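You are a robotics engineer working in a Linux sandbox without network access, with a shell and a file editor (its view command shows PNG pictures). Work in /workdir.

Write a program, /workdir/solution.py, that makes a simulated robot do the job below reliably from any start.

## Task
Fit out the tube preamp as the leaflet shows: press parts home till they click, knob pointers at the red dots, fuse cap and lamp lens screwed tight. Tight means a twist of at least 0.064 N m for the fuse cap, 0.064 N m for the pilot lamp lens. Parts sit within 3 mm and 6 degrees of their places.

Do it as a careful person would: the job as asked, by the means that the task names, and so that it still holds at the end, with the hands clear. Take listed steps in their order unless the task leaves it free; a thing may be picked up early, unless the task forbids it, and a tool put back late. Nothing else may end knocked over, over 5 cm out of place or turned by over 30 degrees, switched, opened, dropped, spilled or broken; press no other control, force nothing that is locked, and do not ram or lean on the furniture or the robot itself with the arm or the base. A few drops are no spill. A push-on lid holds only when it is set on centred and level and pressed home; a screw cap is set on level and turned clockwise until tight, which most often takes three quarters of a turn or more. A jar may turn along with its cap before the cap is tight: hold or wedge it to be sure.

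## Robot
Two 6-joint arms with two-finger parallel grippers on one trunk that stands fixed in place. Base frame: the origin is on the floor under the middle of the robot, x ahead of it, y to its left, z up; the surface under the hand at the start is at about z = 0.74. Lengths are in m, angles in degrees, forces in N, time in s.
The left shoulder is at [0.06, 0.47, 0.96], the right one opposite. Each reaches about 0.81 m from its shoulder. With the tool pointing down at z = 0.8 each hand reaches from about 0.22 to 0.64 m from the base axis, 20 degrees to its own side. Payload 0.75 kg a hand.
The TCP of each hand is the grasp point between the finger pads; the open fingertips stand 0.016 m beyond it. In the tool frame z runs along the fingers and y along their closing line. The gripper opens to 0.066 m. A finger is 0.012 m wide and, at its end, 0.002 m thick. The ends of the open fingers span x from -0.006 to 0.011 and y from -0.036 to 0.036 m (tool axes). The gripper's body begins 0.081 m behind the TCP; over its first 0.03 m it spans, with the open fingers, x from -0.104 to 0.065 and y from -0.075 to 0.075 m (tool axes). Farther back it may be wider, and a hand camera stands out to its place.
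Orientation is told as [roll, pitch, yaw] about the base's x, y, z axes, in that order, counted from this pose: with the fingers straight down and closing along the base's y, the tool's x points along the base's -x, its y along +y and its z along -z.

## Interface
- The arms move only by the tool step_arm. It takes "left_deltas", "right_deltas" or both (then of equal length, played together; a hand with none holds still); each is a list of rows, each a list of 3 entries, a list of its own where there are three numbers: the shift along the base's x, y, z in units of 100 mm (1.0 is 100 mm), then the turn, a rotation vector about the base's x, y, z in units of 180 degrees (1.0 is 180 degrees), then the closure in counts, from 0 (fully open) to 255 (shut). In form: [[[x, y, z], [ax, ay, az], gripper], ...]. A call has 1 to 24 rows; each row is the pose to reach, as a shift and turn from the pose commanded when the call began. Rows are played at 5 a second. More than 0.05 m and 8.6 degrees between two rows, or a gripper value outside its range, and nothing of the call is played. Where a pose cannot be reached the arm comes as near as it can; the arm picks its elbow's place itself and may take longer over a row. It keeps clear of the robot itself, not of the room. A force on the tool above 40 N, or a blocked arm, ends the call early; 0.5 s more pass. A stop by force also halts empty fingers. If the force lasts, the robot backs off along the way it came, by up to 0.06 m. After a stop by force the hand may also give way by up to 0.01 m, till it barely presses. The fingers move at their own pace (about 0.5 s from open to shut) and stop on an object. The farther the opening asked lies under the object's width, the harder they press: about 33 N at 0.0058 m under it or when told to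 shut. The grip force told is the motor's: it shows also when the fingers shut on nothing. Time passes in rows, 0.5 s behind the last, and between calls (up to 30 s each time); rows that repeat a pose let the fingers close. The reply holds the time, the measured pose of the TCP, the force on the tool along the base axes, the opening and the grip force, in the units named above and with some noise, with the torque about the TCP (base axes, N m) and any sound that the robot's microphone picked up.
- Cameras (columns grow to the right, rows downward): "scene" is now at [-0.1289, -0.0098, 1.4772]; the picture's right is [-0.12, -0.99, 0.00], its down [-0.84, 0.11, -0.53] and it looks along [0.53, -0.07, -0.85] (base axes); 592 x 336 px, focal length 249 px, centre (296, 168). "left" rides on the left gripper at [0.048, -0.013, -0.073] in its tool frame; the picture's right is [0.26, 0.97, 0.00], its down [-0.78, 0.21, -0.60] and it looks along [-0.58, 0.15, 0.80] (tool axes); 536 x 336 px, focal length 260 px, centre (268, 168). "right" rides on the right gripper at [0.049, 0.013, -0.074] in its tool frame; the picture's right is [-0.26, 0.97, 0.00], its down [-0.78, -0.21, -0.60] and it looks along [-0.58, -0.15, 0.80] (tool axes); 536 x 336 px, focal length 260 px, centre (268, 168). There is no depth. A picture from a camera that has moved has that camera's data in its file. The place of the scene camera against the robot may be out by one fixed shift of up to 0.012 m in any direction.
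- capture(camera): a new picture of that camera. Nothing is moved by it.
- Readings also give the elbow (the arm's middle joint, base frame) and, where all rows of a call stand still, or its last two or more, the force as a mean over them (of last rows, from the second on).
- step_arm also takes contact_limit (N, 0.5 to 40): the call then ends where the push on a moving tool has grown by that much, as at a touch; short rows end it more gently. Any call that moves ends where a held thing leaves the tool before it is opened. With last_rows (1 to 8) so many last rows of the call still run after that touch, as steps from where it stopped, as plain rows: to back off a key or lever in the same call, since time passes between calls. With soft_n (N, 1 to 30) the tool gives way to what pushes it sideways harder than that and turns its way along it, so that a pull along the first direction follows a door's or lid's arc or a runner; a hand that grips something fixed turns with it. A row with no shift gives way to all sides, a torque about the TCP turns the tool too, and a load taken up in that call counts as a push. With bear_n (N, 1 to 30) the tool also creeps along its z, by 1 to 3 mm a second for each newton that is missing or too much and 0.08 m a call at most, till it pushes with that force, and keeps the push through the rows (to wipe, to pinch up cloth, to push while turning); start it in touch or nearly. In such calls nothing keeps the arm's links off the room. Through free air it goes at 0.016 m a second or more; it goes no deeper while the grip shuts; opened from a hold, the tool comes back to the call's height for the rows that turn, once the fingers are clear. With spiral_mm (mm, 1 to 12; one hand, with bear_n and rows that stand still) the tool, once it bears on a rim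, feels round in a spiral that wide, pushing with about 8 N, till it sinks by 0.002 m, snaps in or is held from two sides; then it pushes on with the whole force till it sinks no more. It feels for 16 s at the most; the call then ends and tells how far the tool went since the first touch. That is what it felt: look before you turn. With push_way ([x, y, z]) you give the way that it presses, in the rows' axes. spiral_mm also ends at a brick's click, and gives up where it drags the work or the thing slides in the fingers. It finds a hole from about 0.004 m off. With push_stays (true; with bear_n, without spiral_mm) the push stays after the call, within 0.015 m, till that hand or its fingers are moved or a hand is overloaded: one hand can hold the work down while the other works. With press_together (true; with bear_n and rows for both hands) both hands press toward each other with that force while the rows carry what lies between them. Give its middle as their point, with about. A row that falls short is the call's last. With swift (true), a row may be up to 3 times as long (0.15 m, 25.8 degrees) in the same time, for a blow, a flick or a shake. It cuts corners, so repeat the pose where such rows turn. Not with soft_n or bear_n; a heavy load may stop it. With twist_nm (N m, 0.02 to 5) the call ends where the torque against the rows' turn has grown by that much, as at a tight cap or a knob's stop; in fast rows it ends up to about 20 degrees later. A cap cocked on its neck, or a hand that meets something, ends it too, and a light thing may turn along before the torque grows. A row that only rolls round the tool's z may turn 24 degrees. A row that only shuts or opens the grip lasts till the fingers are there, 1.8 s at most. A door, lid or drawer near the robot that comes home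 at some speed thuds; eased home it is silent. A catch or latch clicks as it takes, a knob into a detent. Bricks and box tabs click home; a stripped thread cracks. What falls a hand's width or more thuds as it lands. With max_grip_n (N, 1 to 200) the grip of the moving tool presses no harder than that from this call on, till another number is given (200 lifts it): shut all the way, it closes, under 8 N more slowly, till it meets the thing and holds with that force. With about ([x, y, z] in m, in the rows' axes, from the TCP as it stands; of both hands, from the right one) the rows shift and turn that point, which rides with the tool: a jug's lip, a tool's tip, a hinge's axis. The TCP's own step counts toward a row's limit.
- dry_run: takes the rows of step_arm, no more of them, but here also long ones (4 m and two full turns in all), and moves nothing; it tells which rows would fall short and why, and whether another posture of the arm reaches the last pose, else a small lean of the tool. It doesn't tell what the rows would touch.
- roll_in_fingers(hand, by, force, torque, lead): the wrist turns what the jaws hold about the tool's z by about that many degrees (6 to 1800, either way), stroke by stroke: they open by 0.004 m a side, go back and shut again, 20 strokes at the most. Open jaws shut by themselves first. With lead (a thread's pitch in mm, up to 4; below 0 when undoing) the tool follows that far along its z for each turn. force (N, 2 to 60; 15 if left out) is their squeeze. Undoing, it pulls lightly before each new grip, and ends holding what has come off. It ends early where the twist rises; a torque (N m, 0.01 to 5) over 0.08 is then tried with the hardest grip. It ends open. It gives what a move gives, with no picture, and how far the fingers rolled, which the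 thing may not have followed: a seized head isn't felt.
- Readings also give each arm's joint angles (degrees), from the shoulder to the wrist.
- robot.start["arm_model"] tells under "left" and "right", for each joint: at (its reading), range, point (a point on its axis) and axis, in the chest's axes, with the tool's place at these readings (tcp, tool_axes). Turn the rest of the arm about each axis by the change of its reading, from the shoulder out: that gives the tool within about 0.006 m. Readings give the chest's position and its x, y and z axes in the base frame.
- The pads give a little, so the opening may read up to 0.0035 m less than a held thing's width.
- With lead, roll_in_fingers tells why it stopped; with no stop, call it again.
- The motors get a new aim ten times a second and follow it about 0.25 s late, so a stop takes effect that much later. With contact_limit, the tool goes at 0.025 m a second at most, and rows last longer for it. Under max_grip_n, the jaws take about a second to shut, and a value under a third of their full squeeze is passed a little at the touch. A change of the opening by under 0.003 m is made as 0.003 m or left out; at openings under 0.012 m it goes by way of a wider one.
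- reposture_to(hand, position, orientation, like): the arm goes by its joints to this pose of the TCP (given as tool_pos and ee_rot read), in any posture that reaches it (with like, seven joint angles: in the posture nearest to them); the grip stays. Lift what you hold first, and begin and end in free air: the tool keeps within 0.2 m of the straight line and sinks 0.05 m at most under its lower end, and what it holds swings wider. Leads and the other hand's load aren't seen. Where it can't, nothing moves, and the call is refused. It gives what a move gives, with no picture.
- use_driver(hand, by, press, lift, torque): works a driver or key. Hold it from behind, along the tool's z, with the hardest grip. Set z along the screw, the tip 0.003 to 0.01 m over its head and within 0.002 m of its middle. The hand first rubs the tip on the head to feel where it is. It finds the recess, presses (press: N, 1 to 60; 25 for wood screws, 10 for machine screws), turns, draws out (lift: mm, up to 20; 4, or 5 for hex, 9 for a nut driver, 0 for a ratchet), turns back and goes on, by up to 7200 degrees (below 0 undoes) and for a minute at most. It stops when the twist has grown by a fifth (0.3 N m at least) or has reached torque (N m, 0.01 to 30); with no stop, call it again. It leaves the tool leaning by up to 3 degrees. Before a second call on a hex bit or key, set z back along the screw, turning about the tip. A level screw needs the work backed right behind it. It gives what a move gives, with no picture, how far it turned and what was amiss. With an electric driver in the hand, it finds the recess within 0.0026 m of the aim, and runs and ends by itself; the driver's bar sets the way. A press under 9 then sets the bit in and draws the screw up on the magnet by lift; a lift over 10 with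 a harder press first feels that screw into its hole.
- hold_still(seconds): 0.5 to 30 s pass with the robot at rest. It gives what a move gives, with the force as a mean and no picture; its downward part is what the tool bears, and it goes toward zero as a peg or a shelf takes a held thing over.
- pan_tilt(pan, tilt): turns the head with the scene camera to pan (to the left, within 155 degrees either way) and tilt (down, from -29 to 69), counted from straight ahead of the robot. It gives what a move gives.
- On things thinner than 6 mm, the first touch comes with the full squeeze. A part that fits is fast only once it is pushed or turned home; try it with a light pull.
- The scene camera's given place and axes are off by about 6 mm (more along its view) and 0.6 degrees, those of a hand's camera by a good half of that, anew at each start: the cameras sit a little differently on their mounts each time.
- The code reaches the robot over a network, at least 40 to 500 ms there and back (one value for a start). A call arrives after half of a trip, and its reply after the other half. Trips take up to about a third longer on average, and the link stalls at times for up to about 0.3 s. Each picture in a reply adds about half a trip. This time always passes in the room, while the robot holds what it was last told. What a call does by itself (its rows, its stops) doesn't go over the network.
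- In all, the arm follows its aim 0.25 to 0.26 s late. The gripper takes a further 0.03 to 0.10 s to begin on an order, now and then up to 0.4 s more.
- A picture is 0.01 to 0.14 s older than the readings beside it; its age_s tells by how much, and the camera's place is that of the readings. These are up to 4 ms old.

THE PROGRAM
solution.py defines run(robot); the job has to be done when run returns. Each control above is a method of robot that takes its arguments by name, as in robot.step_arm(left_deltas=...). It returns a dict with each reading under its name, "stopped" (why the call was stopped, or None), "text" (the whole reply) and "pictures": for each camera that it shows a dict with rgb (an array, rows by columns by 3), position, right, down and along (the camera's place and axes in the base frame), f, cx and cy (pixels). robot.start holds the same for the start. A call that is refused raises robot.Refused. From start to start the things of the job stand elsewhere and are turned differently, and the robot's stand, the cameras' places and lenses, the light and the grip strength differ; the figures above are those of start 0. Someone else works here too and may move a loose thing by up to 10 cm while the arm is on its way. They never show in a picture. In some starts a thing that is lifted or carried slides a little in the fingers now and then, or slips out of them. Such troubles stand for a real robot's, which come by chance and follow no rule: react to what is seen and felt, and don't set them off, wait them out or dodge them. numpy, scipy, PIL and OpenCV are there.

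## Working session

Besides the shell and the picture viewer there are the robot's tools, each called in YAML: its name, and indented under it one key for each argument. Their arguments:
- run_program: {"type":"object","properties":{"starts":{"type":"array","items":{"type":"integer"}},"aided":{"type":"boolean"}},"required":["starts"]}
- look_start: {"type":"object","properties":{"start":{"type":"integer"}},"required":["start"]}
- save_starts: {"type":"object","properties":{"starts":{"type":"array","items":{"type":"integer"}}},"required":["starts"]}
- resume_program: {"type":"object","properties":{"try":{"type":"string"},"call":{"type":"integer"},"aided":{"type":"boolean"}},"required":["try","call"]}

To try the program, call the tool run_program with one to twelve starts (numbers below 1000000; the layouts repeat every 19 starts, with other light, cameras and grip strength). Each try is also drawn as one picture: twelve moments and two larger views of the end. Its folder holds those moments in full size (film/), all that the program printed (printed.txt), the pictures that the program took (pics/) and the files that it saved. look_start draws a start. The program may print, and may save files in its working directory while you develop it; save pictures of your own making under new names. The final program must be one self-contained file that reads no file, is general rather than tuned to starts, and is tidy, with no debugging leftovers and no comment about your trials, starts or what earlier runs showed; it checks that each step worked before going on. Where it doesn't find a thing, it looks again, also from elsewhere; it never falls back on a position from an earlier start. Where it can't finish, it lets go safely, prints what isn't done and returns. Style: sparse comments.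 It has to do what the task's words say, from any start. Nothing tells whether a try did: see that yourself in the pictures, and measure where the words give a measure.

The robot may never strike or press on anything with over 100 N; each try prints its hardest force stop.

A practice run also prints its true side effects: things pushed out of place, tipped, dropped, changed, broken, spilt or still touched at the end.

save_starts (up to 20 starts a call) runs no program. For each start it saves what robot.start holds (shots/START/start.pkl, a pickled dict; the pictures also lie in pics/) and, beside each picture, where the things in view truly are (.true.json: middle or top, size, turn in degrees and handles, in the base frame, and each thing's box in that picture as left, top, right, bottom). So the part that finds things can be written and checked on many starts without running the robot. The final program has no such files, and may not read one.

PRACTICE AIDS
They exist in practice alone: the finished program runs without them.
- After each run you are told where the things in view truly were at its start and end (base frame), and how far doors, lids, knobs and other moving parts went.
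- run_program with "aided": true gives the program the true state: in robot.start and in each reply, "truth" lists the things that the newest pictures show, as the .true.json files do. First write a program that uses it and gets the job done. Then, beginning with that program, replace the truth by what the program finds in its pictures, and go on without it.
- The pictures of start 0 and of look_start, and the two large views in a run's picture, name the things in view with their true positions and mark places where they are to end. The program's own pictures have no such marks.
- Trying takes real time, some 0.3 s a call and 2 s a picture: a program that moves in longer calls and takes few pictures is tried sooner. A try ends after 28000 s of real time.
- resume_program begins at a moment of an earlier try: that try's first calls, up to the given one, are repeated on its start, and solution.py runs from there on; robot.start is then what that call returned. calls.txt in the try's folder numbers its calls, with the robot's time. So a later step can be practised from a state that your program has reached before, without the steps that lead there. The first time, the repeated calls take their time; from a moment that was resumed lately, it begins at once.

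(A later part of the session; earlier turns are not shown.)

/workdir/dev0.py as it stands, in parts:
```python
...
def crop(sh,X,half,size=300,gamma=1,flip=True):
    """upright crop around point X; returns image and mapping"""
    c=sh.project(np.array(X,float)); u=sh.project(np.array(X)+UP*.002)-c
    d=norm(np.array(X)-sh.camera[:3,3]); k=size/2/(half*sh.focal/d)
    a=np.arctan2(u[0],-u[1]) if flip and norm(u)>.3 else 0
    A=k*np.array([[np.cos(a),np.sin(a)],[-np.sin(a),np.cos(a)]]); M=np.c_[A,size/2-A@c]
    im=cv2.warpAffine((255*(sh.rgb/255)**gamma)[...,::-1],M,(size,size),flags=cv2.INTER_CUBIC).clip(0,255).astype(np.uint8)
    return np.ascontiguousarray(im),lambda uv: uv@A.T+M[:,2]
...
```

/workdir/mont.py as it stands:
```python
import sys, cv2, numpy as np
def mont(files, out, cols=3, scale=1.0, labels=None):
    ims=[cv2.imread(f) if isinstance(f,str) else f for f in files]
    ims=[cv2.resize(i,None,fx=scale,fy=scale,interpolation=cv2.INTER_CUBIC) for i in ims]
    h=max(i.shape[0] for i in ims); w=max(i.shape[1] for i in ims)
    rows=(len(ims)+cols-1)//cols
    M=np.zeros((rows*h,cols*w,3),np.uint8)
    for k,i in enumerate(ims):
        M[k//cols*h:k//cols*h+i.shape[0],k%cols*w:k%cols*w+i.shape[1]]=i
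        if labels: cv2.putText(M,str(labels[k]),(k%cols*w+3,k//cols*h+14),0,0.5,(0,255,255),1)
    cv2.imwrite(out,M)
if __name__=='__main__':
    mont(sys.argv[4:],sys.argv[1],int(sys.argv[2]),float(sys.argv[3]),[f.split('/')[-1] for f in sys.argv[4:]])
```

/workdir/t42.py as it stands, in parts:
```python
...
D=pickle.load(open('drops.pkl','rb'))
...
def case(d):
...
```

```bash
cd /workdir && cat t42.py && echo ------- && cat t47.py && echo ------ && cat sect.py && echo ----- && cat devrec.py
```

```text
from dev0 import *
D=pickle.load(open('drops.pkl','rb'))
NAMES={'small vacuum tube':TUBE,'input transformer':TRANSFORMER,'large rectifier tube':RECTIFIER,'tube shield':SHIELD,'ceramic fuse':FUSE,'fuse cap':CAP,'pilot lamp lens':LENS,'gain knob':GAIN,'level knob':LEVEL}
STEP={'tube V4':TUBE,'trans INPUT2':TRANSFORMER,'recti RECTIF':RECTIFIER,'shiel V4':SHIELD,'fuse FUSE':FUSE,'lens POWER':LENS,'cap FUSE':CAP,'knob GAIN2':GAIN,'knob LEVEL2':LEVEL}
def case(d):
    n,step,G,W=d; kind=STEP[step]
    S=[mk(*g[:5]) for g in G]
    true=[]
    for g in G:
        for t in g[5]:
            if NAMES.get(t['name']) is kind and t['tilt']>8:
                c=apply(inv(W),t['centre']); true=[x for x in true if norm(x[0]-c)>.02]+[(c,t['tilt'],t['yaw'])]
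    return kind,S,true
if __name__=='__main__':
    ims=[];lab=[]
    for k,d in enumerate(D):
        kind,S,true=case(d)
        for c,tilt,yaw in true:
            print(k,d[0],d[1],c/MM,tilt,yaw)
            for s in S[:3]:
                ims.append(crop(s,c,.055,170)[0]); lab.append(f'{k} {tilt}')
    mont(ims,'v/a.png',9,1,lab)
-------
from t42 import *
import time,types,re
from multiprocessing import Pool
def best_of(shots,kind,poses,blur,keep):
    heading,lean=bearings(poses.transpose(1,2,0))
    s=likeness(shots,kind,poses,blur)-0.004*np.minimum(abs((lean+45)%90-45),20)
    o=np.argsort(-s)[:keep]
    return s[o],poses[o]
def sd(shots,kind,spots,most):
    poses = np.concatenate([shifted(pose(tipped(heading, lean)) @ inv(kind.middle), spots + UP * kind.radius)
                            for heading in range(0, 360, 30) for lean in (30, 90, 120)])
    _,poses=best_of(shots,kind,poses,None,K0)
    _,poses=best_of(shots,kind,jostled(kind,poses,2,K1),None,K2)
    scores,poses=best_of(shots,kind,poses,B,K2)
    found=[]
    while len(found)<most and len(poses):
        near=norm((poses@kind.middle-poses[0]@kind.middle)[:,:3,3])<kind.radius+0.01
        own,poses=poses[near][:20],poses[~near]
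        for size, blur in ((3, 2.0), (2, 2.0), (1.2, 1.5), (0.7, 1.2), (0.4, 1.2)):
            scores,own=best_of(shots,kind,jostled(kind,own,size,500),blur,12)
        found.append((scores[0],own[0]))
    return sorted(found,key=lambda e:-e[0])
K0,K1,K2,B=eval(sys.argv[1])
def job(k):
    cv2.setNumThreads(1)
    kind,S,true=case(D[k]); t=time.time(); W=D[k][3]; side=D[k][2][-1][8]
    if not true or k==27: return None
    parts=[Part(KIND[n],T,.6) for n,T,_,_ in D[k][2][-1][7]]
    s=S[0]; middle=np.r_[s.ground(s.centre[None],-.03)[0,:2],0]
    P=[]
    for level in (TABLE,MAT,RACK,PLATE):
        spots=middle+grid(.14,6*MM)
        spots = spots[(np.abs(spots[:, :2]) < BLOCKS[0, 1, :2]).all(1) == (level == PLATE)] + UP * level
        if len(spots): P.append(spots[clearance(spots[:, None] + UP * 0.01, parts) > 8 * MM])
    F=sd(S,kind,np.concatenate(P),8)
    F=[(sc,T) for sc,T in F if clearance((T@kind.middle)[None,:3,3],parts)>.5*kind.radius]
    return '%2d %-12s l%3d '%(k,D[k][1],true[0][1])+' '.join('%.2f%s'%(sc,'*(%.0f)'%bearings(T)[1] if any(norm((T@kind.middle)[:3,3]-x[0])<.012 for x in true) else '') for sc,T in F[:5])+' %.0fs'%(time.time()-t)
for r in Pool(2).map(job,sorted(range(len(D)),key=lambda k:(k%9,k)),1):
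    if r: print(r)
------
def run(robot):
    key = round(robot.start['left_tool_pos'][0] * 1e4 + robot.start['right_tool_pos'][1] * 1e4)
    n, which = min(PLAN.items(), key=lambda e: abs(KEYS[e[0]] - key))
    if abs(KEYS[n] - key) > 1: n, which = -1, list(range(18))
    say('start', n, which)
    try:
        job = Job(robot); job.look_around()
        if 'all' in which: which = list(range(18))
        for k in which:
            if isinstance(k, int):
                try: job.fit(SEATS[k])
                except Trouble as why:
                    print('GAVE UP', why)
                    if job.load: job.free_hand()
            else:
                what, j, REC['drop'] = k
                if what == 'fit':
                    try: job.fit(SEATS[j])
                    except Trouble as why:
                        print('GAVE UP', why)
                        if job.load: job.free_hand()
                    continue
                step(SEATS[j])
                try:
                    for _ in range(3):
                        if 'drop' in REC: job.bring(SEATS[j])
                except Trouble as why:
                    say('why', why)
                    try:
                        job.free_hand()
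                        if job.lost is not None: job.take_stock(job.nearest_arms(job.lost)[0], job.lost * [1, 1, 0])
                    except Trouble as why: say('why2', why)
                    job.lost = None; tell_truth(job)
                REC.pop('drop', None)
        job.park(); final_truth(job)
    except Exception: print(traceback.format_exc())
    finally: say('wall %.0f' % (time.time() - T0)); dump()
-----


# ---- dev recorder
import pickle, traceback, time
T0 = time.time(); META = open('meta.pkl', 'wb')
np.set_printoptions(precision=1, suppress=True, linewidth=220, floatmode='fixed')
REC = dict(shots=[], tag='', step='', truth=None, t=0, log=[], job=None)
LOG = open('log.txt', 'w')
def say(*a): print('%4.0f %-12s' % (REC['t'], REC['step'] + ':' + REC['tag']), *a, file=LOG, flush=True)
_print = print
def print(*a, **k):
    if not k: say('PRINT', *a)
    _print(*a, **k)
def tag(t): REC['tag'] = t
def step(seat): REC['step'] = seat.kind.name.split()[-1][:5] + ' ' + seat.name.replace(' ', '')[:6]; REC['tag'] = ''; say('wall %.0f' % (time.time() - T0))
def describe(move): return REC['job'].arm.side + ' ' + ' '.join('%s h%.0f t%.0f' % ((T[:3, 3] / MM).round().astype(int), yaw_of(T[:3, :3] @ TOOL_DOWN), tilt_of(T)) for T in move)
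_look, _note, _send, _init = Arm.look, Arm.note, Arm.send, Job.__init__
def look(self):
    s = _look(self); j = REC['job']
    pickle.dump((None, s.focal, s.centre, s.camera, np.packbits(s.free > 0), dict(true=true_frame(self), tag=REC['tag'], step=REC['step'], side=self.side, model=s.camera.copy(), tool=self.tool, width=self.width, t=REC['t'], chassis=self.chassis, truth=REC['truth'],
        held=j.held.copy() if j.load else None, parts=[(p.kind.name, p.pose.copy(), p.seated, p is j.load) for p in j.parts])), META); META.flush(); return s
STD = ('time_s', 'left_', 'right_', 'chest', 'head pan', 'left joints', 'right joints', 'stops so', 'picture', 'camera')
def note(self, reply):
    _note(self, reply); self.raw = np.radians(reply[self.side + '_joint angles'])[Chain.JOINTS]; REC['t'] = reply['time_s']
    if reply.get('truth') is not None and reply.get('pictures'): REC['truth'] = reply['truth']
    h = ' / '.join(l for l in reply['text'].split('\n') if l.strip() and not l.startswith(STD))
    if h and (self.stopped or reply.get('heard') or not reply.get('pictures')): say('   >>', h.replace('; the commanded pose is now the measured one', ';=').replace('it sank and bears again, or is held from two sides', 'sank')[:300])
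def send(self, aims, then=None, **o):
    q0 = self.q; r = _send(self, aims, then, **o)
    REC['log'].append(dict(side=self.side, tag=REC['step'] + ':' + REC['tag'], t=REC['t'], q0=q0, aims=np.array(aims if len(aims) else [self.aim]), raw=self.raw, q=self.q, drag=self.drag.copy(), trim=self.trim.copy(), F=self.force, M=self.torque, tool=self.tool, w=self.width)); return r
def init(self, robot): REC['job'] = self; _init(self, robot)
Arm.look, Arm.note, Arm.send, Job.__init__ = look, note, send, init
def dump():
    pickle.dump(REC['log'], open('log.pkl', 'wb')); pickle.dump(REC.get('extra'), open('extra.pkl', 'wb'))
def true_frame(arm):
    for t in (REC['truth'] or []) + ([] if 'frame' in REC else list(arm.robot.start.get('truth') or [])):
        if 'chassis' in t['name']: REC['frame'] = pose(rot(UP * (t['yaw'] + 90) * DEG), (t['centre'][0], t['centre'][1], .802))
    return REC.get('frame', arm.chassis)
def truth_of(job, kind, T):
    W = true_frame(job.arm); p = apply(T, UP * kind.height / 2); o = []
    for t in REC['truth'] or []:
        c = apply(inv(W), t['centre'])
        if kind.name.split()[-1][:4] in t['name'] and ('shield' in t['name']) == (kind is SHIELD) and norm(c - p) < .025:
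            o.append('| err %s yaw %.0f tilt %s' % ((p - c) / MM, t['yaw'] + 90 - rotvec(W)[2] / DEG, t['tilt']))
    return ' '.join(o)
def final_truth(job):
    job.robot.capture(camera='scene'); _print('end at %.0f s' % REC['t'])

_travel = Job.travel
def travel(self, goal):
    if self.load and 'drop' in REC:
        frac = REC.pop('drop'); arm = self.arm; f = arm.follow
        def follow(path, *a, **k):
            f(path[:max(1, int(frac * len(path)))]); say('DROP at', self.foot / MM); arm.send([], self.load.kind.width + .012); arm.send([], 0); return False
        arm.follow = follow
        try: return _travel(self, goal)
        finally: del arm.follow
    return _travel(self, goal)
Job.travel = travel
def tell_truth(job):
    W = true_frame(job.arm)
    for t in REC['truth'] or []:
        if t.get('tilt', 0) > 8: say('TRUE', t['name'], apply(inv(W), t['centre']) / MM, 'tilt', t['tilt'], 'yaw', t['yaw'])
```

```bash
cd /workdir && cat dev0.py && cat ed.py && cat t45.py && python3 t42.py
```

```text
import pickle,sys,json,glob,os
_f=sorted(glob.glob('/workdir/src/[a-y]_*.py'))
exec(compile(''.join(open(f).read() for f in _f),'all','exec'))
from mont import mont
from scipy.optimize import least_squares
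np.set_printoptions(precision=2,suppress=True,linewidth=200)
def crop(sh,X,half,size=300,gamma=1,flip=True):
    """upright crop around point X; returns image and mapping"""
    c=sh.project(np.array(X,float)); u=sh.project(np.array(X)+UP*.002)-c
    d=norm(np.array(X)-sh.camera[:3,3]); k=size/2/(half*sh.focal/d)
    a=np.arctan2(u[0],-u[1]) if flip and norm(u)>.3 else 0
    A=k*np.array([[np.cos(a),np.sin(a)],[-np.sin(a),np.cos(a)]]); M=np.c_[A,size/2-A@c]
    im=cv2.warpAffine((255*(sh.rgb/255)**gamma)[...,::-1],M,(size,size),flags=cv2.INTER_CUBIC).clip(0,255).astype(np.uint8)
    return np.ascontiguousarray(im),lambda uv: uv@A.T+M[:,2]
def dots(im,uv,col=(0,0,255),r=1):
    for p in uv.reshape(-1,2):
        if np.abs(p).max()<5000: cv2.circle(im,(int(p[0]*16),int(p[1]*16)),int(r*16),col,-1,cv2.LINE_AA,4)
def fit_rim(shots,x,y,z,r,halves='nf',reach=(3,2,1.5,1.2),minel=.35,fix=()):
    v=np.array([x,y,z,r],float)
    for R in reach:
        O=[]
        for sh in shots:
            if unit(sh.camera[:3,3]-v[:3]*MM)[2]<minel: continue
            own,uv,n=[a[0] for a in Shape([],[(0,v[3],halves)]).drawn(sh,pose(None,v[:3]*MM)[None])]
            s,g=nearest_edges(sh,uv,n,R); ok=g>10
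            if ok.sum()>=3: O.append((sh,own[ok]/v[3],(uv+s[:,None,None]*n)[ok],n[ok]))
        v0=v.copy()
        f=lambda v: np.concatenate([((sh.project(o*v[3]+v[:3]*MM)-uv)*n).sum(-1).mean(1) for sh,o,uv,n in O]+[(v-v0)*[100*(i in fix) for i in range(4)]])
        s=least_squares(f,v,loss='cauchy',f_scale=.25); v=s.x
    return v,len(O),np.median(np.abs(s.fun)).round(2)
def mk(rgb,f,c,cam,free,*a):
    s=Shot(dict(rgb=rgb,f=f,cx=c[0]+.5,cy=c[1]+.5),cam); s.free=np.float32(free); return s
def load(run):
    d=sorted(glob.glob(f'/workdir/runs/{run}*'),key=len)[0]; S=[]
    for x in pickle.load(open(d+'/shots.pkl','rb')):
        s=mk(*x); s.__dict__.update(x[5]); S.append(s)
    return S
def bgr(s,mask=False): return np.ascontiguousarray((s.rgb+(mask*60*(1-s.free[...,None])*[0,0,1]))[...,::-1].clip(0,255)).astype(np.uint8)
def load2(run,pick=lambda i:True):
    d=sorted(glob.glob(f'/workdir/runs/{run}*'),key=len)[0]; S=[]
    P=sorted(glob.glob(d+'/pics/*.png'),key=lambda p:int(os.path.basename(p).split('_')[0]))[3:]
    P=[p for p in P if 'scene' not in p]
    f=open(d+'/meta.pkl','rb'); A=[]
    try:
        while 1:
            x=pickle.load(f); A+=x if isinstance(x,list) else [x]
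    except Exception: pass
    for k,(x,p) in enumerate(zip(A,P)):
        x[5]['k']=k
        if pick(x[5]):
            s=mk(cv2.imread(p)[...,::-1],x[1],x[2],x[3],np.unpackbits(x[4]).reshape(336,-1)); s.__dict__.update(x[5]); S.append(s)
    return S
def remask(s):
    s.free[:]=1; mount=inv(s.tool)@s.model
    for side in (-1,1) if s.width>15*MM else ():
        c=(FINGER.reshape(-1,3)+[0,s.width/2,0])*[1,side,1]
        cv2.fillConvexPoly(s.free,cv2.convexHull(np.int32(s.project(c,mount))),0.)
def true_of(s,kind,T):
    W=s.__dict__.get('true',s.chassis); p=apply(T,UP*kind.height/2); best=None
    for t in s.truth or []:
        c=apply(inv(W),t['centre'])
        if kind.name.split()[-1][:4] in t['name'].replace('rectifier tube','rectifier') and ('shield' in t['name'])==(kind is SHIELD) and norm(c-p)<.025 and (best is None or norm(c-p)<norm(best[0]-p)): best=(c,t['tilt'],t['yaw'])
    return best
def unpack(d):
    s=Shot.__new__(Shot); s.__dict__.update(d); s.rgb=np.float32(s.rgb); s.free=np.ones(s.rgb.shape[:2],np.float32); s.blurs={}; s.camera=s.model.copy(); remask(s); return s
KIND={k.name:k for k in KINDS}
def runs(n): return sorted((os.path.basename(r) for r in glob.glob(f'/workdir/runs/{n}_*')),key=lambda r:int(r.split('start')[1]))
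def load3(run,pick=lambda i:True):
    """shots with the camera corrected as the job did"""
    B=pickle.load(open(f'/workdir/runs/{run}/bias.pkl','rb')); S=load2(run+'/'[:0],pick)
    for s in S:
        s.bias=B.get(s.k,np.eye(4)); s.camera=s.bias@s.model; s.hand=s.bias@s.tool
    return S
def sub(f,a,b):
    s=open(f).read(); assert s.count(a)>=1,(f,a); open(f,'w').write(s.replace(a,b))
def between(f,a,b,new):
    s=open(f).read(); i=s.index(a); j=s.index(b,i); open(f,'w').write(s[:i]+new+s[j:])
A,B,C,E,P,J='src/d_arm.py','src/b_see.py','src/c_fit.py','src/e_cell.py','src/f_plan.py','src/g_job.py'
from t44 import *
def oracle(k):
    cv2.setNumThreads(1)
    kind,S,true=case(D[k]); out=[]
    for c,tl,y in true:
        rng=np.random.default_rng(0); n=4000
        V=np.c_[c+rng.normal(size=(n,3))*MM,rng.uniform(0,360,n),np.full(n,tl)]
        sc,v=evolve(S,kind,V,[(100,2,1,1500),(20,1.5,.6,800),(5,1.2,.4,400),(1,1.2,0,0)])
        T=toppled(kind,v[None,:3],v[3:4],v[4:5]); F=toppled(kind,v[None,:3],v[3:4]+180,180-v[4:5])
        col=[likeness(S,kind,X)[0] for X in (T,F)]; 
        def ol(X):
            t,n=np.sum([outline_scores(s,kind.bare,X,1.2) for s in S],0); return (t/(n+5))[0]
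        tint=[]
        for s in S:
            axis,way=T[0,:3,2],s.camera[:3,3]-T[0,:3,3]; o=unit(way-axis*(way@axis))
            zs=np.linspace(0.08,.92,8)*kind.height
            uv=s.project(T[0,:3,3]+zs[:,None]*axis+o*kind.radius*.8)
            if s.shows(uv).all(): tint.append(s.sample(uv,s.blurred(1.0)))
        out.append(('%2d %-12s %.2f err %s l%4.0f/%d colour %.2f %.2f outline %.2f %.2f'%(k,D[k][1],sc,((v[:3]-c)/MM).round(),v[4],tl,*col,ol(T),ol(F))+(' '+' '.join('%d,%d,%d'%tuple(t) for t in np.median(tint,0)) if tint else ''),draw(S,kind,T[0]),k))
    return out
R=sum(Pool(2).map(oracle,sorted(range(len(D)),key=lambda k:(k%9,k)),1),[])
for r in R: print(r[0])
mont([i for r in R for i in r[1]],'v/a.png',9,1,[r[2] for r in R for i in r[1]])
1 1 trans INPUT2 [ 84. 183.  -9.] 23 -106.0
2 1 recti RECTIF [210. 272. -32.] 122 -85.0
4 1 fuse FUSE [ -58. -337.  -27.] 32 -81.0
8 1 knob LEVEL2 [ -23. -211.  -37.] 93 -82.0
9 3 tube V4 [-43.86 348.74 -30.  ] 127 107.0
10 3 trans INPUT2 [128.89 166.6  -32.  ] 90 -107.0
12 3 shiel V4 [  13.37 -247.62  -37.  ] 90 -68.0
13 3 fuse FUSE [ -39.18 -233.77  -47.  ] 90 -65.0
18 5 tube V4 [-84. 301. -32.] 119 -91.0
19 5 trans INPUT2 [129. 304. -18.] 90 -89.0
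22 5 fuse FUSE [ -46. -323.  -38.] 130 46.0
25 5 knob GAIN2 [-35. -95.  14.] 93 135.0
26 5 knob LEVEL2 [ -77. -211.  -37.] 93 71.0
27 7 tube V4 [-315.  275.  -52.] 90 -177.0
28 7 trans INPUT2 [129. 305. -18.] 90 -90.0
29 7 recti RECTIF [139.  30. -34.] 92 32.0
30 7 shiel V4 [ -27. -192.  -37.] 90 52.0
31 7 fuse FUSE [ -62. -340.  -38.] 128 -57.0
35 7 knob LEVEL2 [ -24. -116.   13.] 93 -15.0
36 9 tube V4 [-35.58 273.93 -26.  ] 90 -174.0
36 9 tube V4 [-27.11 203.18 -26.  ] 90 172.0
38 9 recti RECTIF [268.96 120.46 -47.  ] 92 -22.0
49 11 fuse FUSE [ -19. -256.  -47.] 90 -66.0
54 13 tube V4 [-41. 331. -26.] 90 174.0
55 13 trans INPUT2 [127. 310. -18.] 90 -88.0
58 13 fuse FUSE [ -33. -231.  -47.] 90 101.0
```

View /workdir/v/a.png

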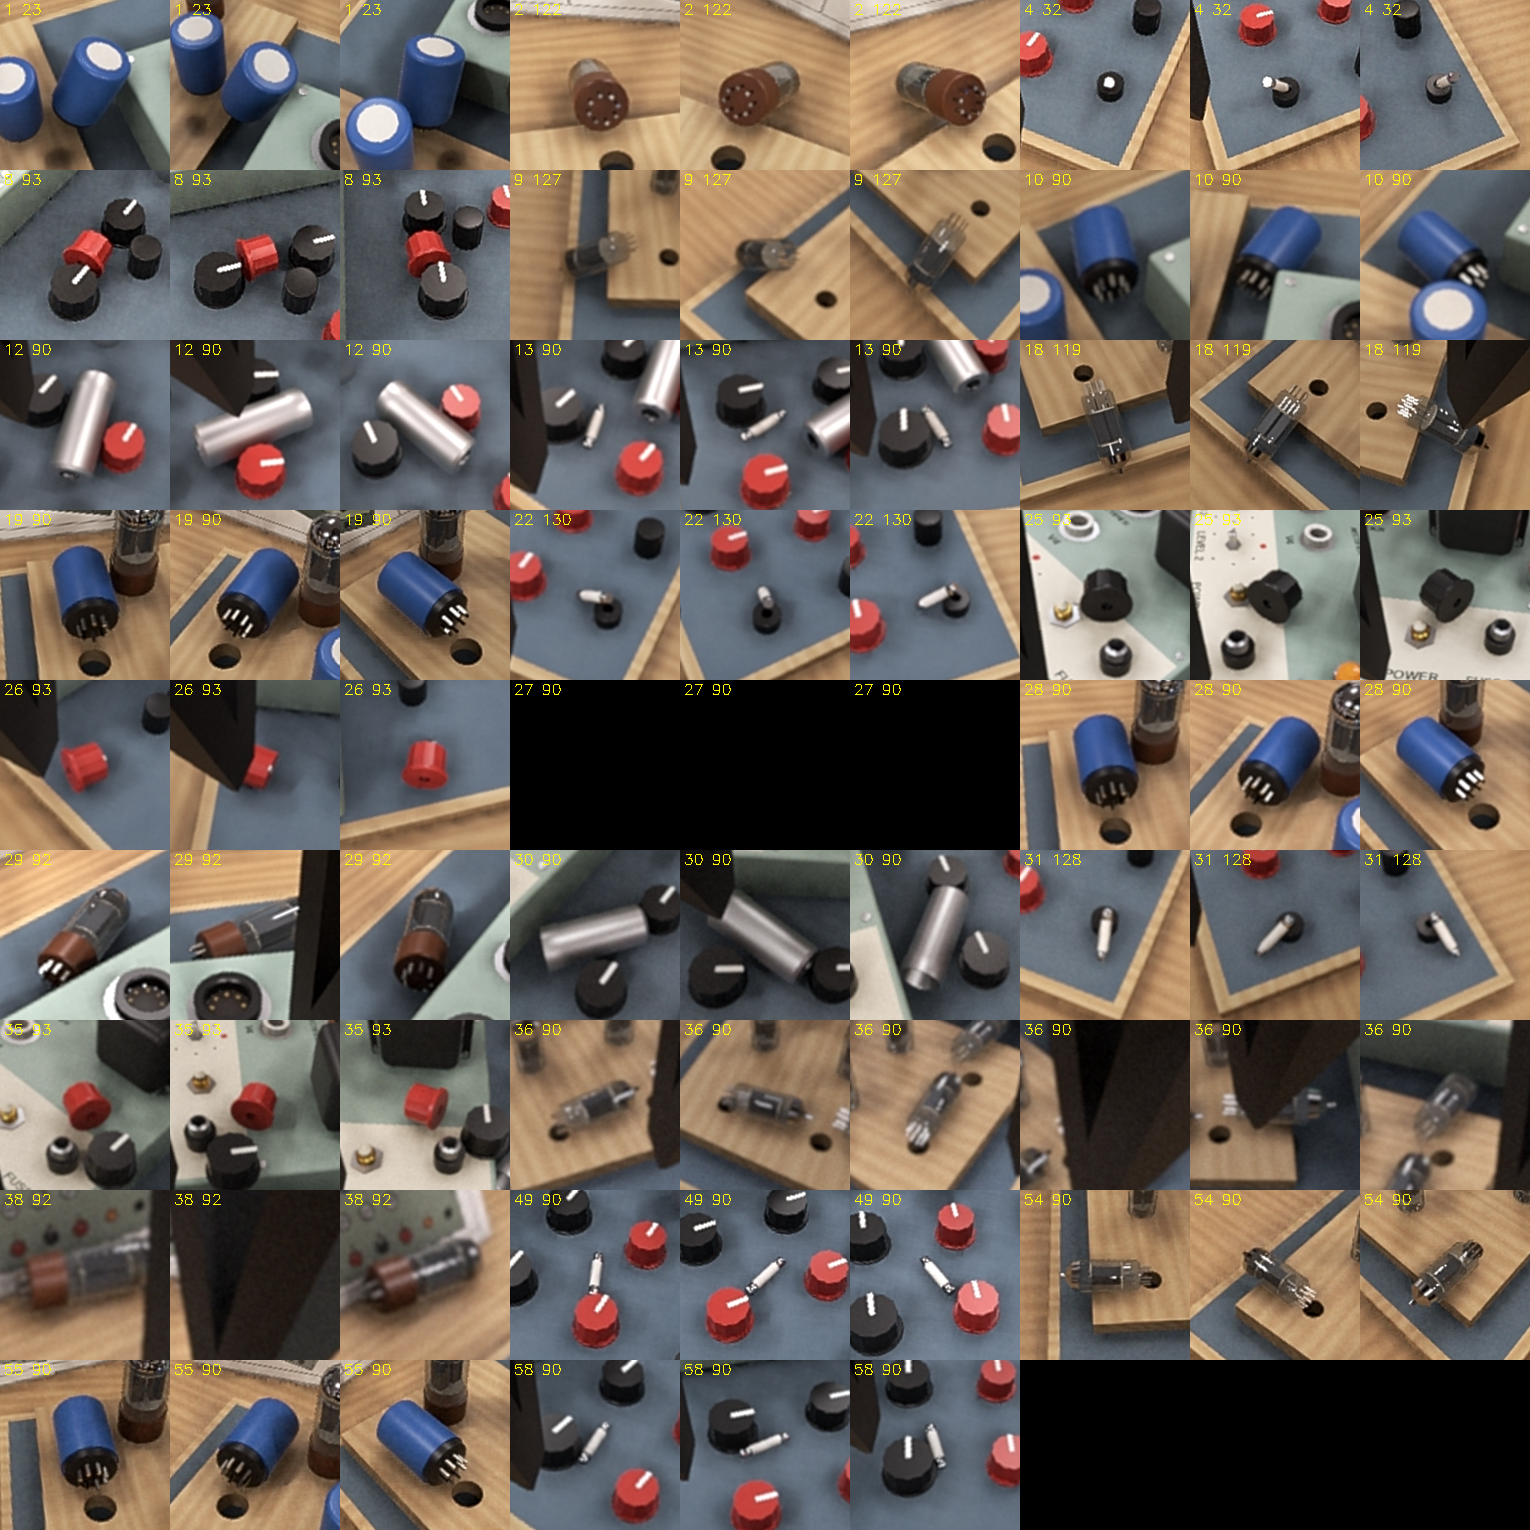

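```bash
cd /workdir && cat t44.py | head -40; cat t46.py | head -30; time python3 t45.py
```

```text
from t42 import *
import time
from multiprocessing import Pool
def toppled(kind, middles, headings, leans):
    T = screws(np.c_[middles, np.zeros((len(middles), 3))])
    T[:, :3, :3] = Rotation.from_euler('ZY', np.c_[headings, leans], degrees=True).as_matrix()
    return T @ pose(None, -UP * kind.height / 2)
def evolve(shots, kind, V, stages):
    rng = np.random.default_rng(0)
    for keep, blur, size, many in stages:
        s = likeness(shots, kind, toppled(kind, V[:, :3], V[:, 3], V[:, 4]), blur)
        best = V[np.argsort(-s)[:keep]]
        V = best[rng.integers(len(best), size=many)] + size * rng.normal(size=(many, 5)) * [MM, MM, MM, 3, 3]
        V[::8, 3:] = [180, 180] + V[::8, 3:] * [1, -1]
        V = np.r_[best, V]
    return s.max(), V[0]
def find(S, kind, middle, parts):
    rng = np.random.default_rng(0)
    spots = middle + grid(0.18, 3 * MM)
    inside = (np.abs(spots[:, :2]) < BLOCKS[0, 1, :2]).all(1)
    P=[]
    for level in (TABLE, MAT, RACK, PLATE):
        free = (inside == (level == PLATE)) & (clearance(spots[:, None] + UP * (level + 0.01), parts) > 2 * MM)
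        P.append(spots[free] + UP * (level+kind.radius))
    P=np.concatenate(P); n=200000
    V=np.c_[P[rng.integers(len(P),size=n)],rng.uniform(0,360,n),rng.choice([25,90,90,90,120],n)]
    return evolve(S,kind,V,[(2000,None,3,20000),(3000,None,0,0),(200,2.5,2,3000),(60,2,1.4,2000),(20,1.5,.8,1000),(5,1.2,.4,500),(1,1.2,0,0)])
def draw(S,kind,T):
    ims=[]
    for s in S[:3]:
        im,m=crop(s,apply(T,UP*kind.height/2),.055,170)
        dots(im,m(kind.bare.drawn(s,T[None])[1]),(0,255,0),.6); dots(im,m(s.project(apply(T,UP*kind.height))),(0,255,255),3); ims.append(im)
    return ims
def job(k):
    cv2.setNumThreads(1)
    kind,S,true=case(D[k]); t=time.time()
    parts=[Part(KIND[n],T,1) for n,T,_,_ in D[k][2][-1][7]]
    s=S[0]; middle=np.r_[s.ground(s.centre[None],-.03)[0,:2],0]
    sc,v=find(S,kind,middle,parts); T=toppled(kind,v[None,:3],v[3:4],v[4:5])[0]
    lean=np.arccos(T[2,2])/DEG
from t42 import *
import re
import time,types
from multiprocessing import Pool
REC={}
def say(*a): pass
def draw(S,kind,T):
    ims=[]
    for s in S[:3]:
        im,m=crop(s,apply(T,UP*kind.height/2),.055,170)
        dots(im,m(kind.bare.drawn(s,T[None])[1]),(0,255,0),.6); dots(im,m(s.project(apply(T,UP*kind.height))),(0,255,255),3); ims.append(im)
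    return ims
import dev0; dev0.REC=REC; dev0.say=say
def job(k):
    cv2.setNumThreads(1)
    kind,S,true=case(D[k]); t=time.time(); W=D[k][3]; side=D[k][2][-1][8]
    J=Job.__new__(Job); J.losses=np.zeros((0,3))
    J.parts=[Part(KIND[n],T,.6) for n,T,_,_ in D[k][2][-1][7]]
    same=[p for p in J.parts if p.kind is kind]
    if len(same)==kind.count: return '%2d none missing'%k,[],k
    J.arms=[types.SimpleNamespace(distance=lambda p,y=y: norm(apply(W,p)-[.06,y,.96])) for y in (.47,-.47)]
    s=S[0]; middle=np.r_[s.ground(s.centre[None],-.03)[0,:2],0]+MM*np.array([30,20*(1 if side=='left' else -1),0])
    old=list(J.parts); J.note_stock(S,middle,kind,False); new=[p for p in J.parts if p not in old and p.kind is kind]
    txt='%2d %-12s'%(k,D[k][1])
    for p in new:
        c=(p.pose@kind.middle)[:3,3]
        txt+=' %.2f %s l%.0f'%(p.likeness,(c/MM).round(),bearings(p.pose)[1])
        if true: txt+=' err%.0f'%min(norm(c-x[0])/MM for x in true)
    txt+=' | true '+' '.join('%s l%d'%((c/MM).round(),tl) for c,tl,y in true)
    fl=sorted([(sc,T) for sc,kd,T in REC['found'] if not upright(T)],key=lambda e:-e[0])
 9 tube V4      0.29 err [ 1. -2. -0.] l 129/127 colour 0.53 0.39 outline 0.16 0.09 48,43,39 59,55,54 99,91,82 106,96,85 110,99,80 110,98,81 120,104,89 123,103,81
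18 tube V4      0.26 err [4. 0. 1.] l 122/119 colour 0.45 0.30 outline 0.15 0.05 68,67,67 50,49,49 60,59,59 94,88,85 92,82,72 117,106,93 112,93,75 151,124,97
27 tube V4      0.00 err [ 0. -0.  1.] l  90/90 colour 0.00 0.00 outline 0.00 0.00
36 tube V4      0.33 err [ 2. -7.  0.] l  94/90 colour 0.43 0.25 outline 0.26 0.26 95,86,81 104,97,92 84,84,87 78,76,81 109,101,96 74,68,67 138,113,93 143,114,92
36 tube V4      0.25 err [ 2. -0. -2.] l  86/90 colour 0.23 0.26 outline 0.27 0.17 123,107,94 106,97,90 95,87,81 97,91,93 98,95,99 76,72,70 61,58,58 40,42,40
54 tube V4      0.28 err [ 1. -0. -3.] l 100/90 colour 0.34 0.21 outline 0.23 0.17 97,76,58 59,59,58 69,64,59 54,50,47 76,70,67 101,94,87 118,101,84 132,107,87
 1 trans INPUT2 0.58 err [-2. -0. -0.] l  22/23 colour 0.61 0.34 outline 0.56 0.29 57,46,34 27,39,66 28,43,73 31,48,82 35,53,91 34,52,89 34,55,94 63,86,134
10 trans INPUT2 0.42 err [-0.  2.  1.] l  99/90 colour 0.58 0.43 outline 0.31 0.22 40,37,37 67,80,120 74,98,151 72,99,153 69,96,153 66,94,151 64,93,149 60,85,139
19 trans INPUT2 0.57 err [ 4.  0. -1.] l  92/90 colour 0.58 0.35 outline 0.55 0.42 52,48,46 71,93,135 75,98,151 71,94,145 67,91,143 63,89,142 60,86,140 70,85,123
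28 trans INPUT2 0.52 err [ 4. -0.  1.] l  90/90 colour 0.52 0.33 outline 0.52 0.38 40,34,31 67,73,92 83,113,176 81,107,168 76,103,166 72,101,165 69,99,163 74,95,150
55 trans INPUT2 0.56 err [ 3.  0. -2.] l  94/90 colour 0.61 0.42 outline 0.52 0.35 42,38,34 67,87,129 74,99,152 73,99,152 71,96,150 68,93,147 64,89,144 62,87,141
 2 recti RECTIF 0.49 err [-2.  1. -2.] l 124/122 colour 0.51 0.26 outline 0.47 0.34 88,52,36 106,67,50 100,62,45 107,87,77 114,105,96 122,112,102 105,94,83 131,107,82
29 recti RECTIF 0.39 err [-2.  2.  0.] l  93/92 colour 0.45 0.16 outline 0.34 0.29 60,44,37 109,66,50 112,69,52 106,99,95 84,81,84 82,79,81 89,84,81 100,93,92
38 recti RECTIF 0.39 err [-4.  1. -5.] l  99/92 colour 0.57 0.25 outline 0.27 0.19 60,34,23 63,35,23 54,41,33 63,58,56 64,57,55 61,54,50 59,47,38 141,111,84
12 shiel V4     0.41 err [2. 2. 1.] l  82/90 colour 0.40 0.35 outline 0.42 0.31 219,209,207 226,215,214 227,215,214 228,215,214 221,210,208 217,206,204 217,206,205 248,244,242
30 shiel V4     0.50 err [-1. -1.  2.] l  92/90 colour 0.53 0.48 outline 0.47 0.36 198,191,189 185,178,177 187,179,178 187,179,178 187,180,179 190,182,181 189,183,181 190,182,182
 4 fuse FUSE    0.51 err [ 2. -2.  1.] l  28/32 colour 0.70 0.53 outline 0.38 0.30 77,70,68 90,83,80 125,112,100 153,136,124 165,152,146 178,167,153 172,157,145 116,104,97
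13 fuse FUSE    0.34 err [-1.  0.  3.] l  94/90 colour 0.52 0.49 outline 0.38 0.02 112,106,105 180,170,163 195,182,173 206,193,185 220,207,199 218,205,197 174,165,161 131,129,132
22 fuse FUSE    0.42 err [-1.  1. -1.] l 134/130 colour 0.51 0.57 outline 0.52 0.12 167,161,156 213,205,201 225,217,213 222,214,210 217,209,205 211,204,201 188,182,183 127,123,127
31 fuse FUSE    0.37 err [-4.  2. -0.] l 131/128 colour 0.62 0.40 outline 0.29 -0.01 53,49,47 47,42,39 77,80,84 168,162,158 224,214,206 201,193,188 127,119,116 84,89,95
49 fuse FUSE    0.38 err [-1. -0.  3.] l  98/90 colour 0.50 0.56 outline 0.50 0.20 144,138,140 235,230,227 240,233,230 244,237,235 243,237,234 245,238,235 189,184,184 136,132,137
58 fuse FUSE    0.36 err [1. 1. 4.] l  98/90 colour 0.49 0.48 outline 0.42 0.04 145,142,143 197,192,189 209,204,201 216,210,207 215,211,209 218,214,213 161,161,164 155,153,160
25 knob GAIN2   0.55 err [ 2. -1. -1.] l  92/93 colour 0.59 0.53 outline 0.50 0.39 41,38,35 44,40,41 40,38,38 40,38,38 39,36,36 38,35,36 38,35,35 47,48,46
 8 knob LEVEL2  0.41 err [ 2. -2. -3.] l  85/93 colour 0.49 0.38 outline 0.34 0.29 204,85,78 208,85,77 211,89,82 210,88,81 208,87,81 199,83,77 198,79,74 176,68,63
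26 knob LEVEL2  0.46 err [-1. -2.  4.] l  91/93 colour 0.64 0.64 outline 0.33 0.31 166,64,62 186,63,58 195,74,70 203,88,85 197,78,74 180,58,54 173,53,50 155,54,52
35 knob LEVEL2  0.60 err [ 1. -0.  0.] l  95/93 colour 0.70 0.69 outline 0.51 0.44 147,53,47 178,68,62 177,58,52 179,57,51 181,58,52 182,59,52 178,60,53 170,80,72
real	0m20.242s
user	0m35.498s
sys	0m3.233s
```

```bash
cd /workdir && cat > t48.py <<'F'
from t42 import *
ims=[];lab=[]
for k in (9,18,36,54):
    kind,S,true=case(D[k])
    for c,tilt,yaw in true[:1]:
        for s in S[:4]:
            ims.append(crop(s,c,.042,330)[0]); lab.append(f'{k} {tilt} {yaw}')
mont(ims,'v/a.png',4,1,lab)
F
python3 t48.py
```

```text
(no output)
```

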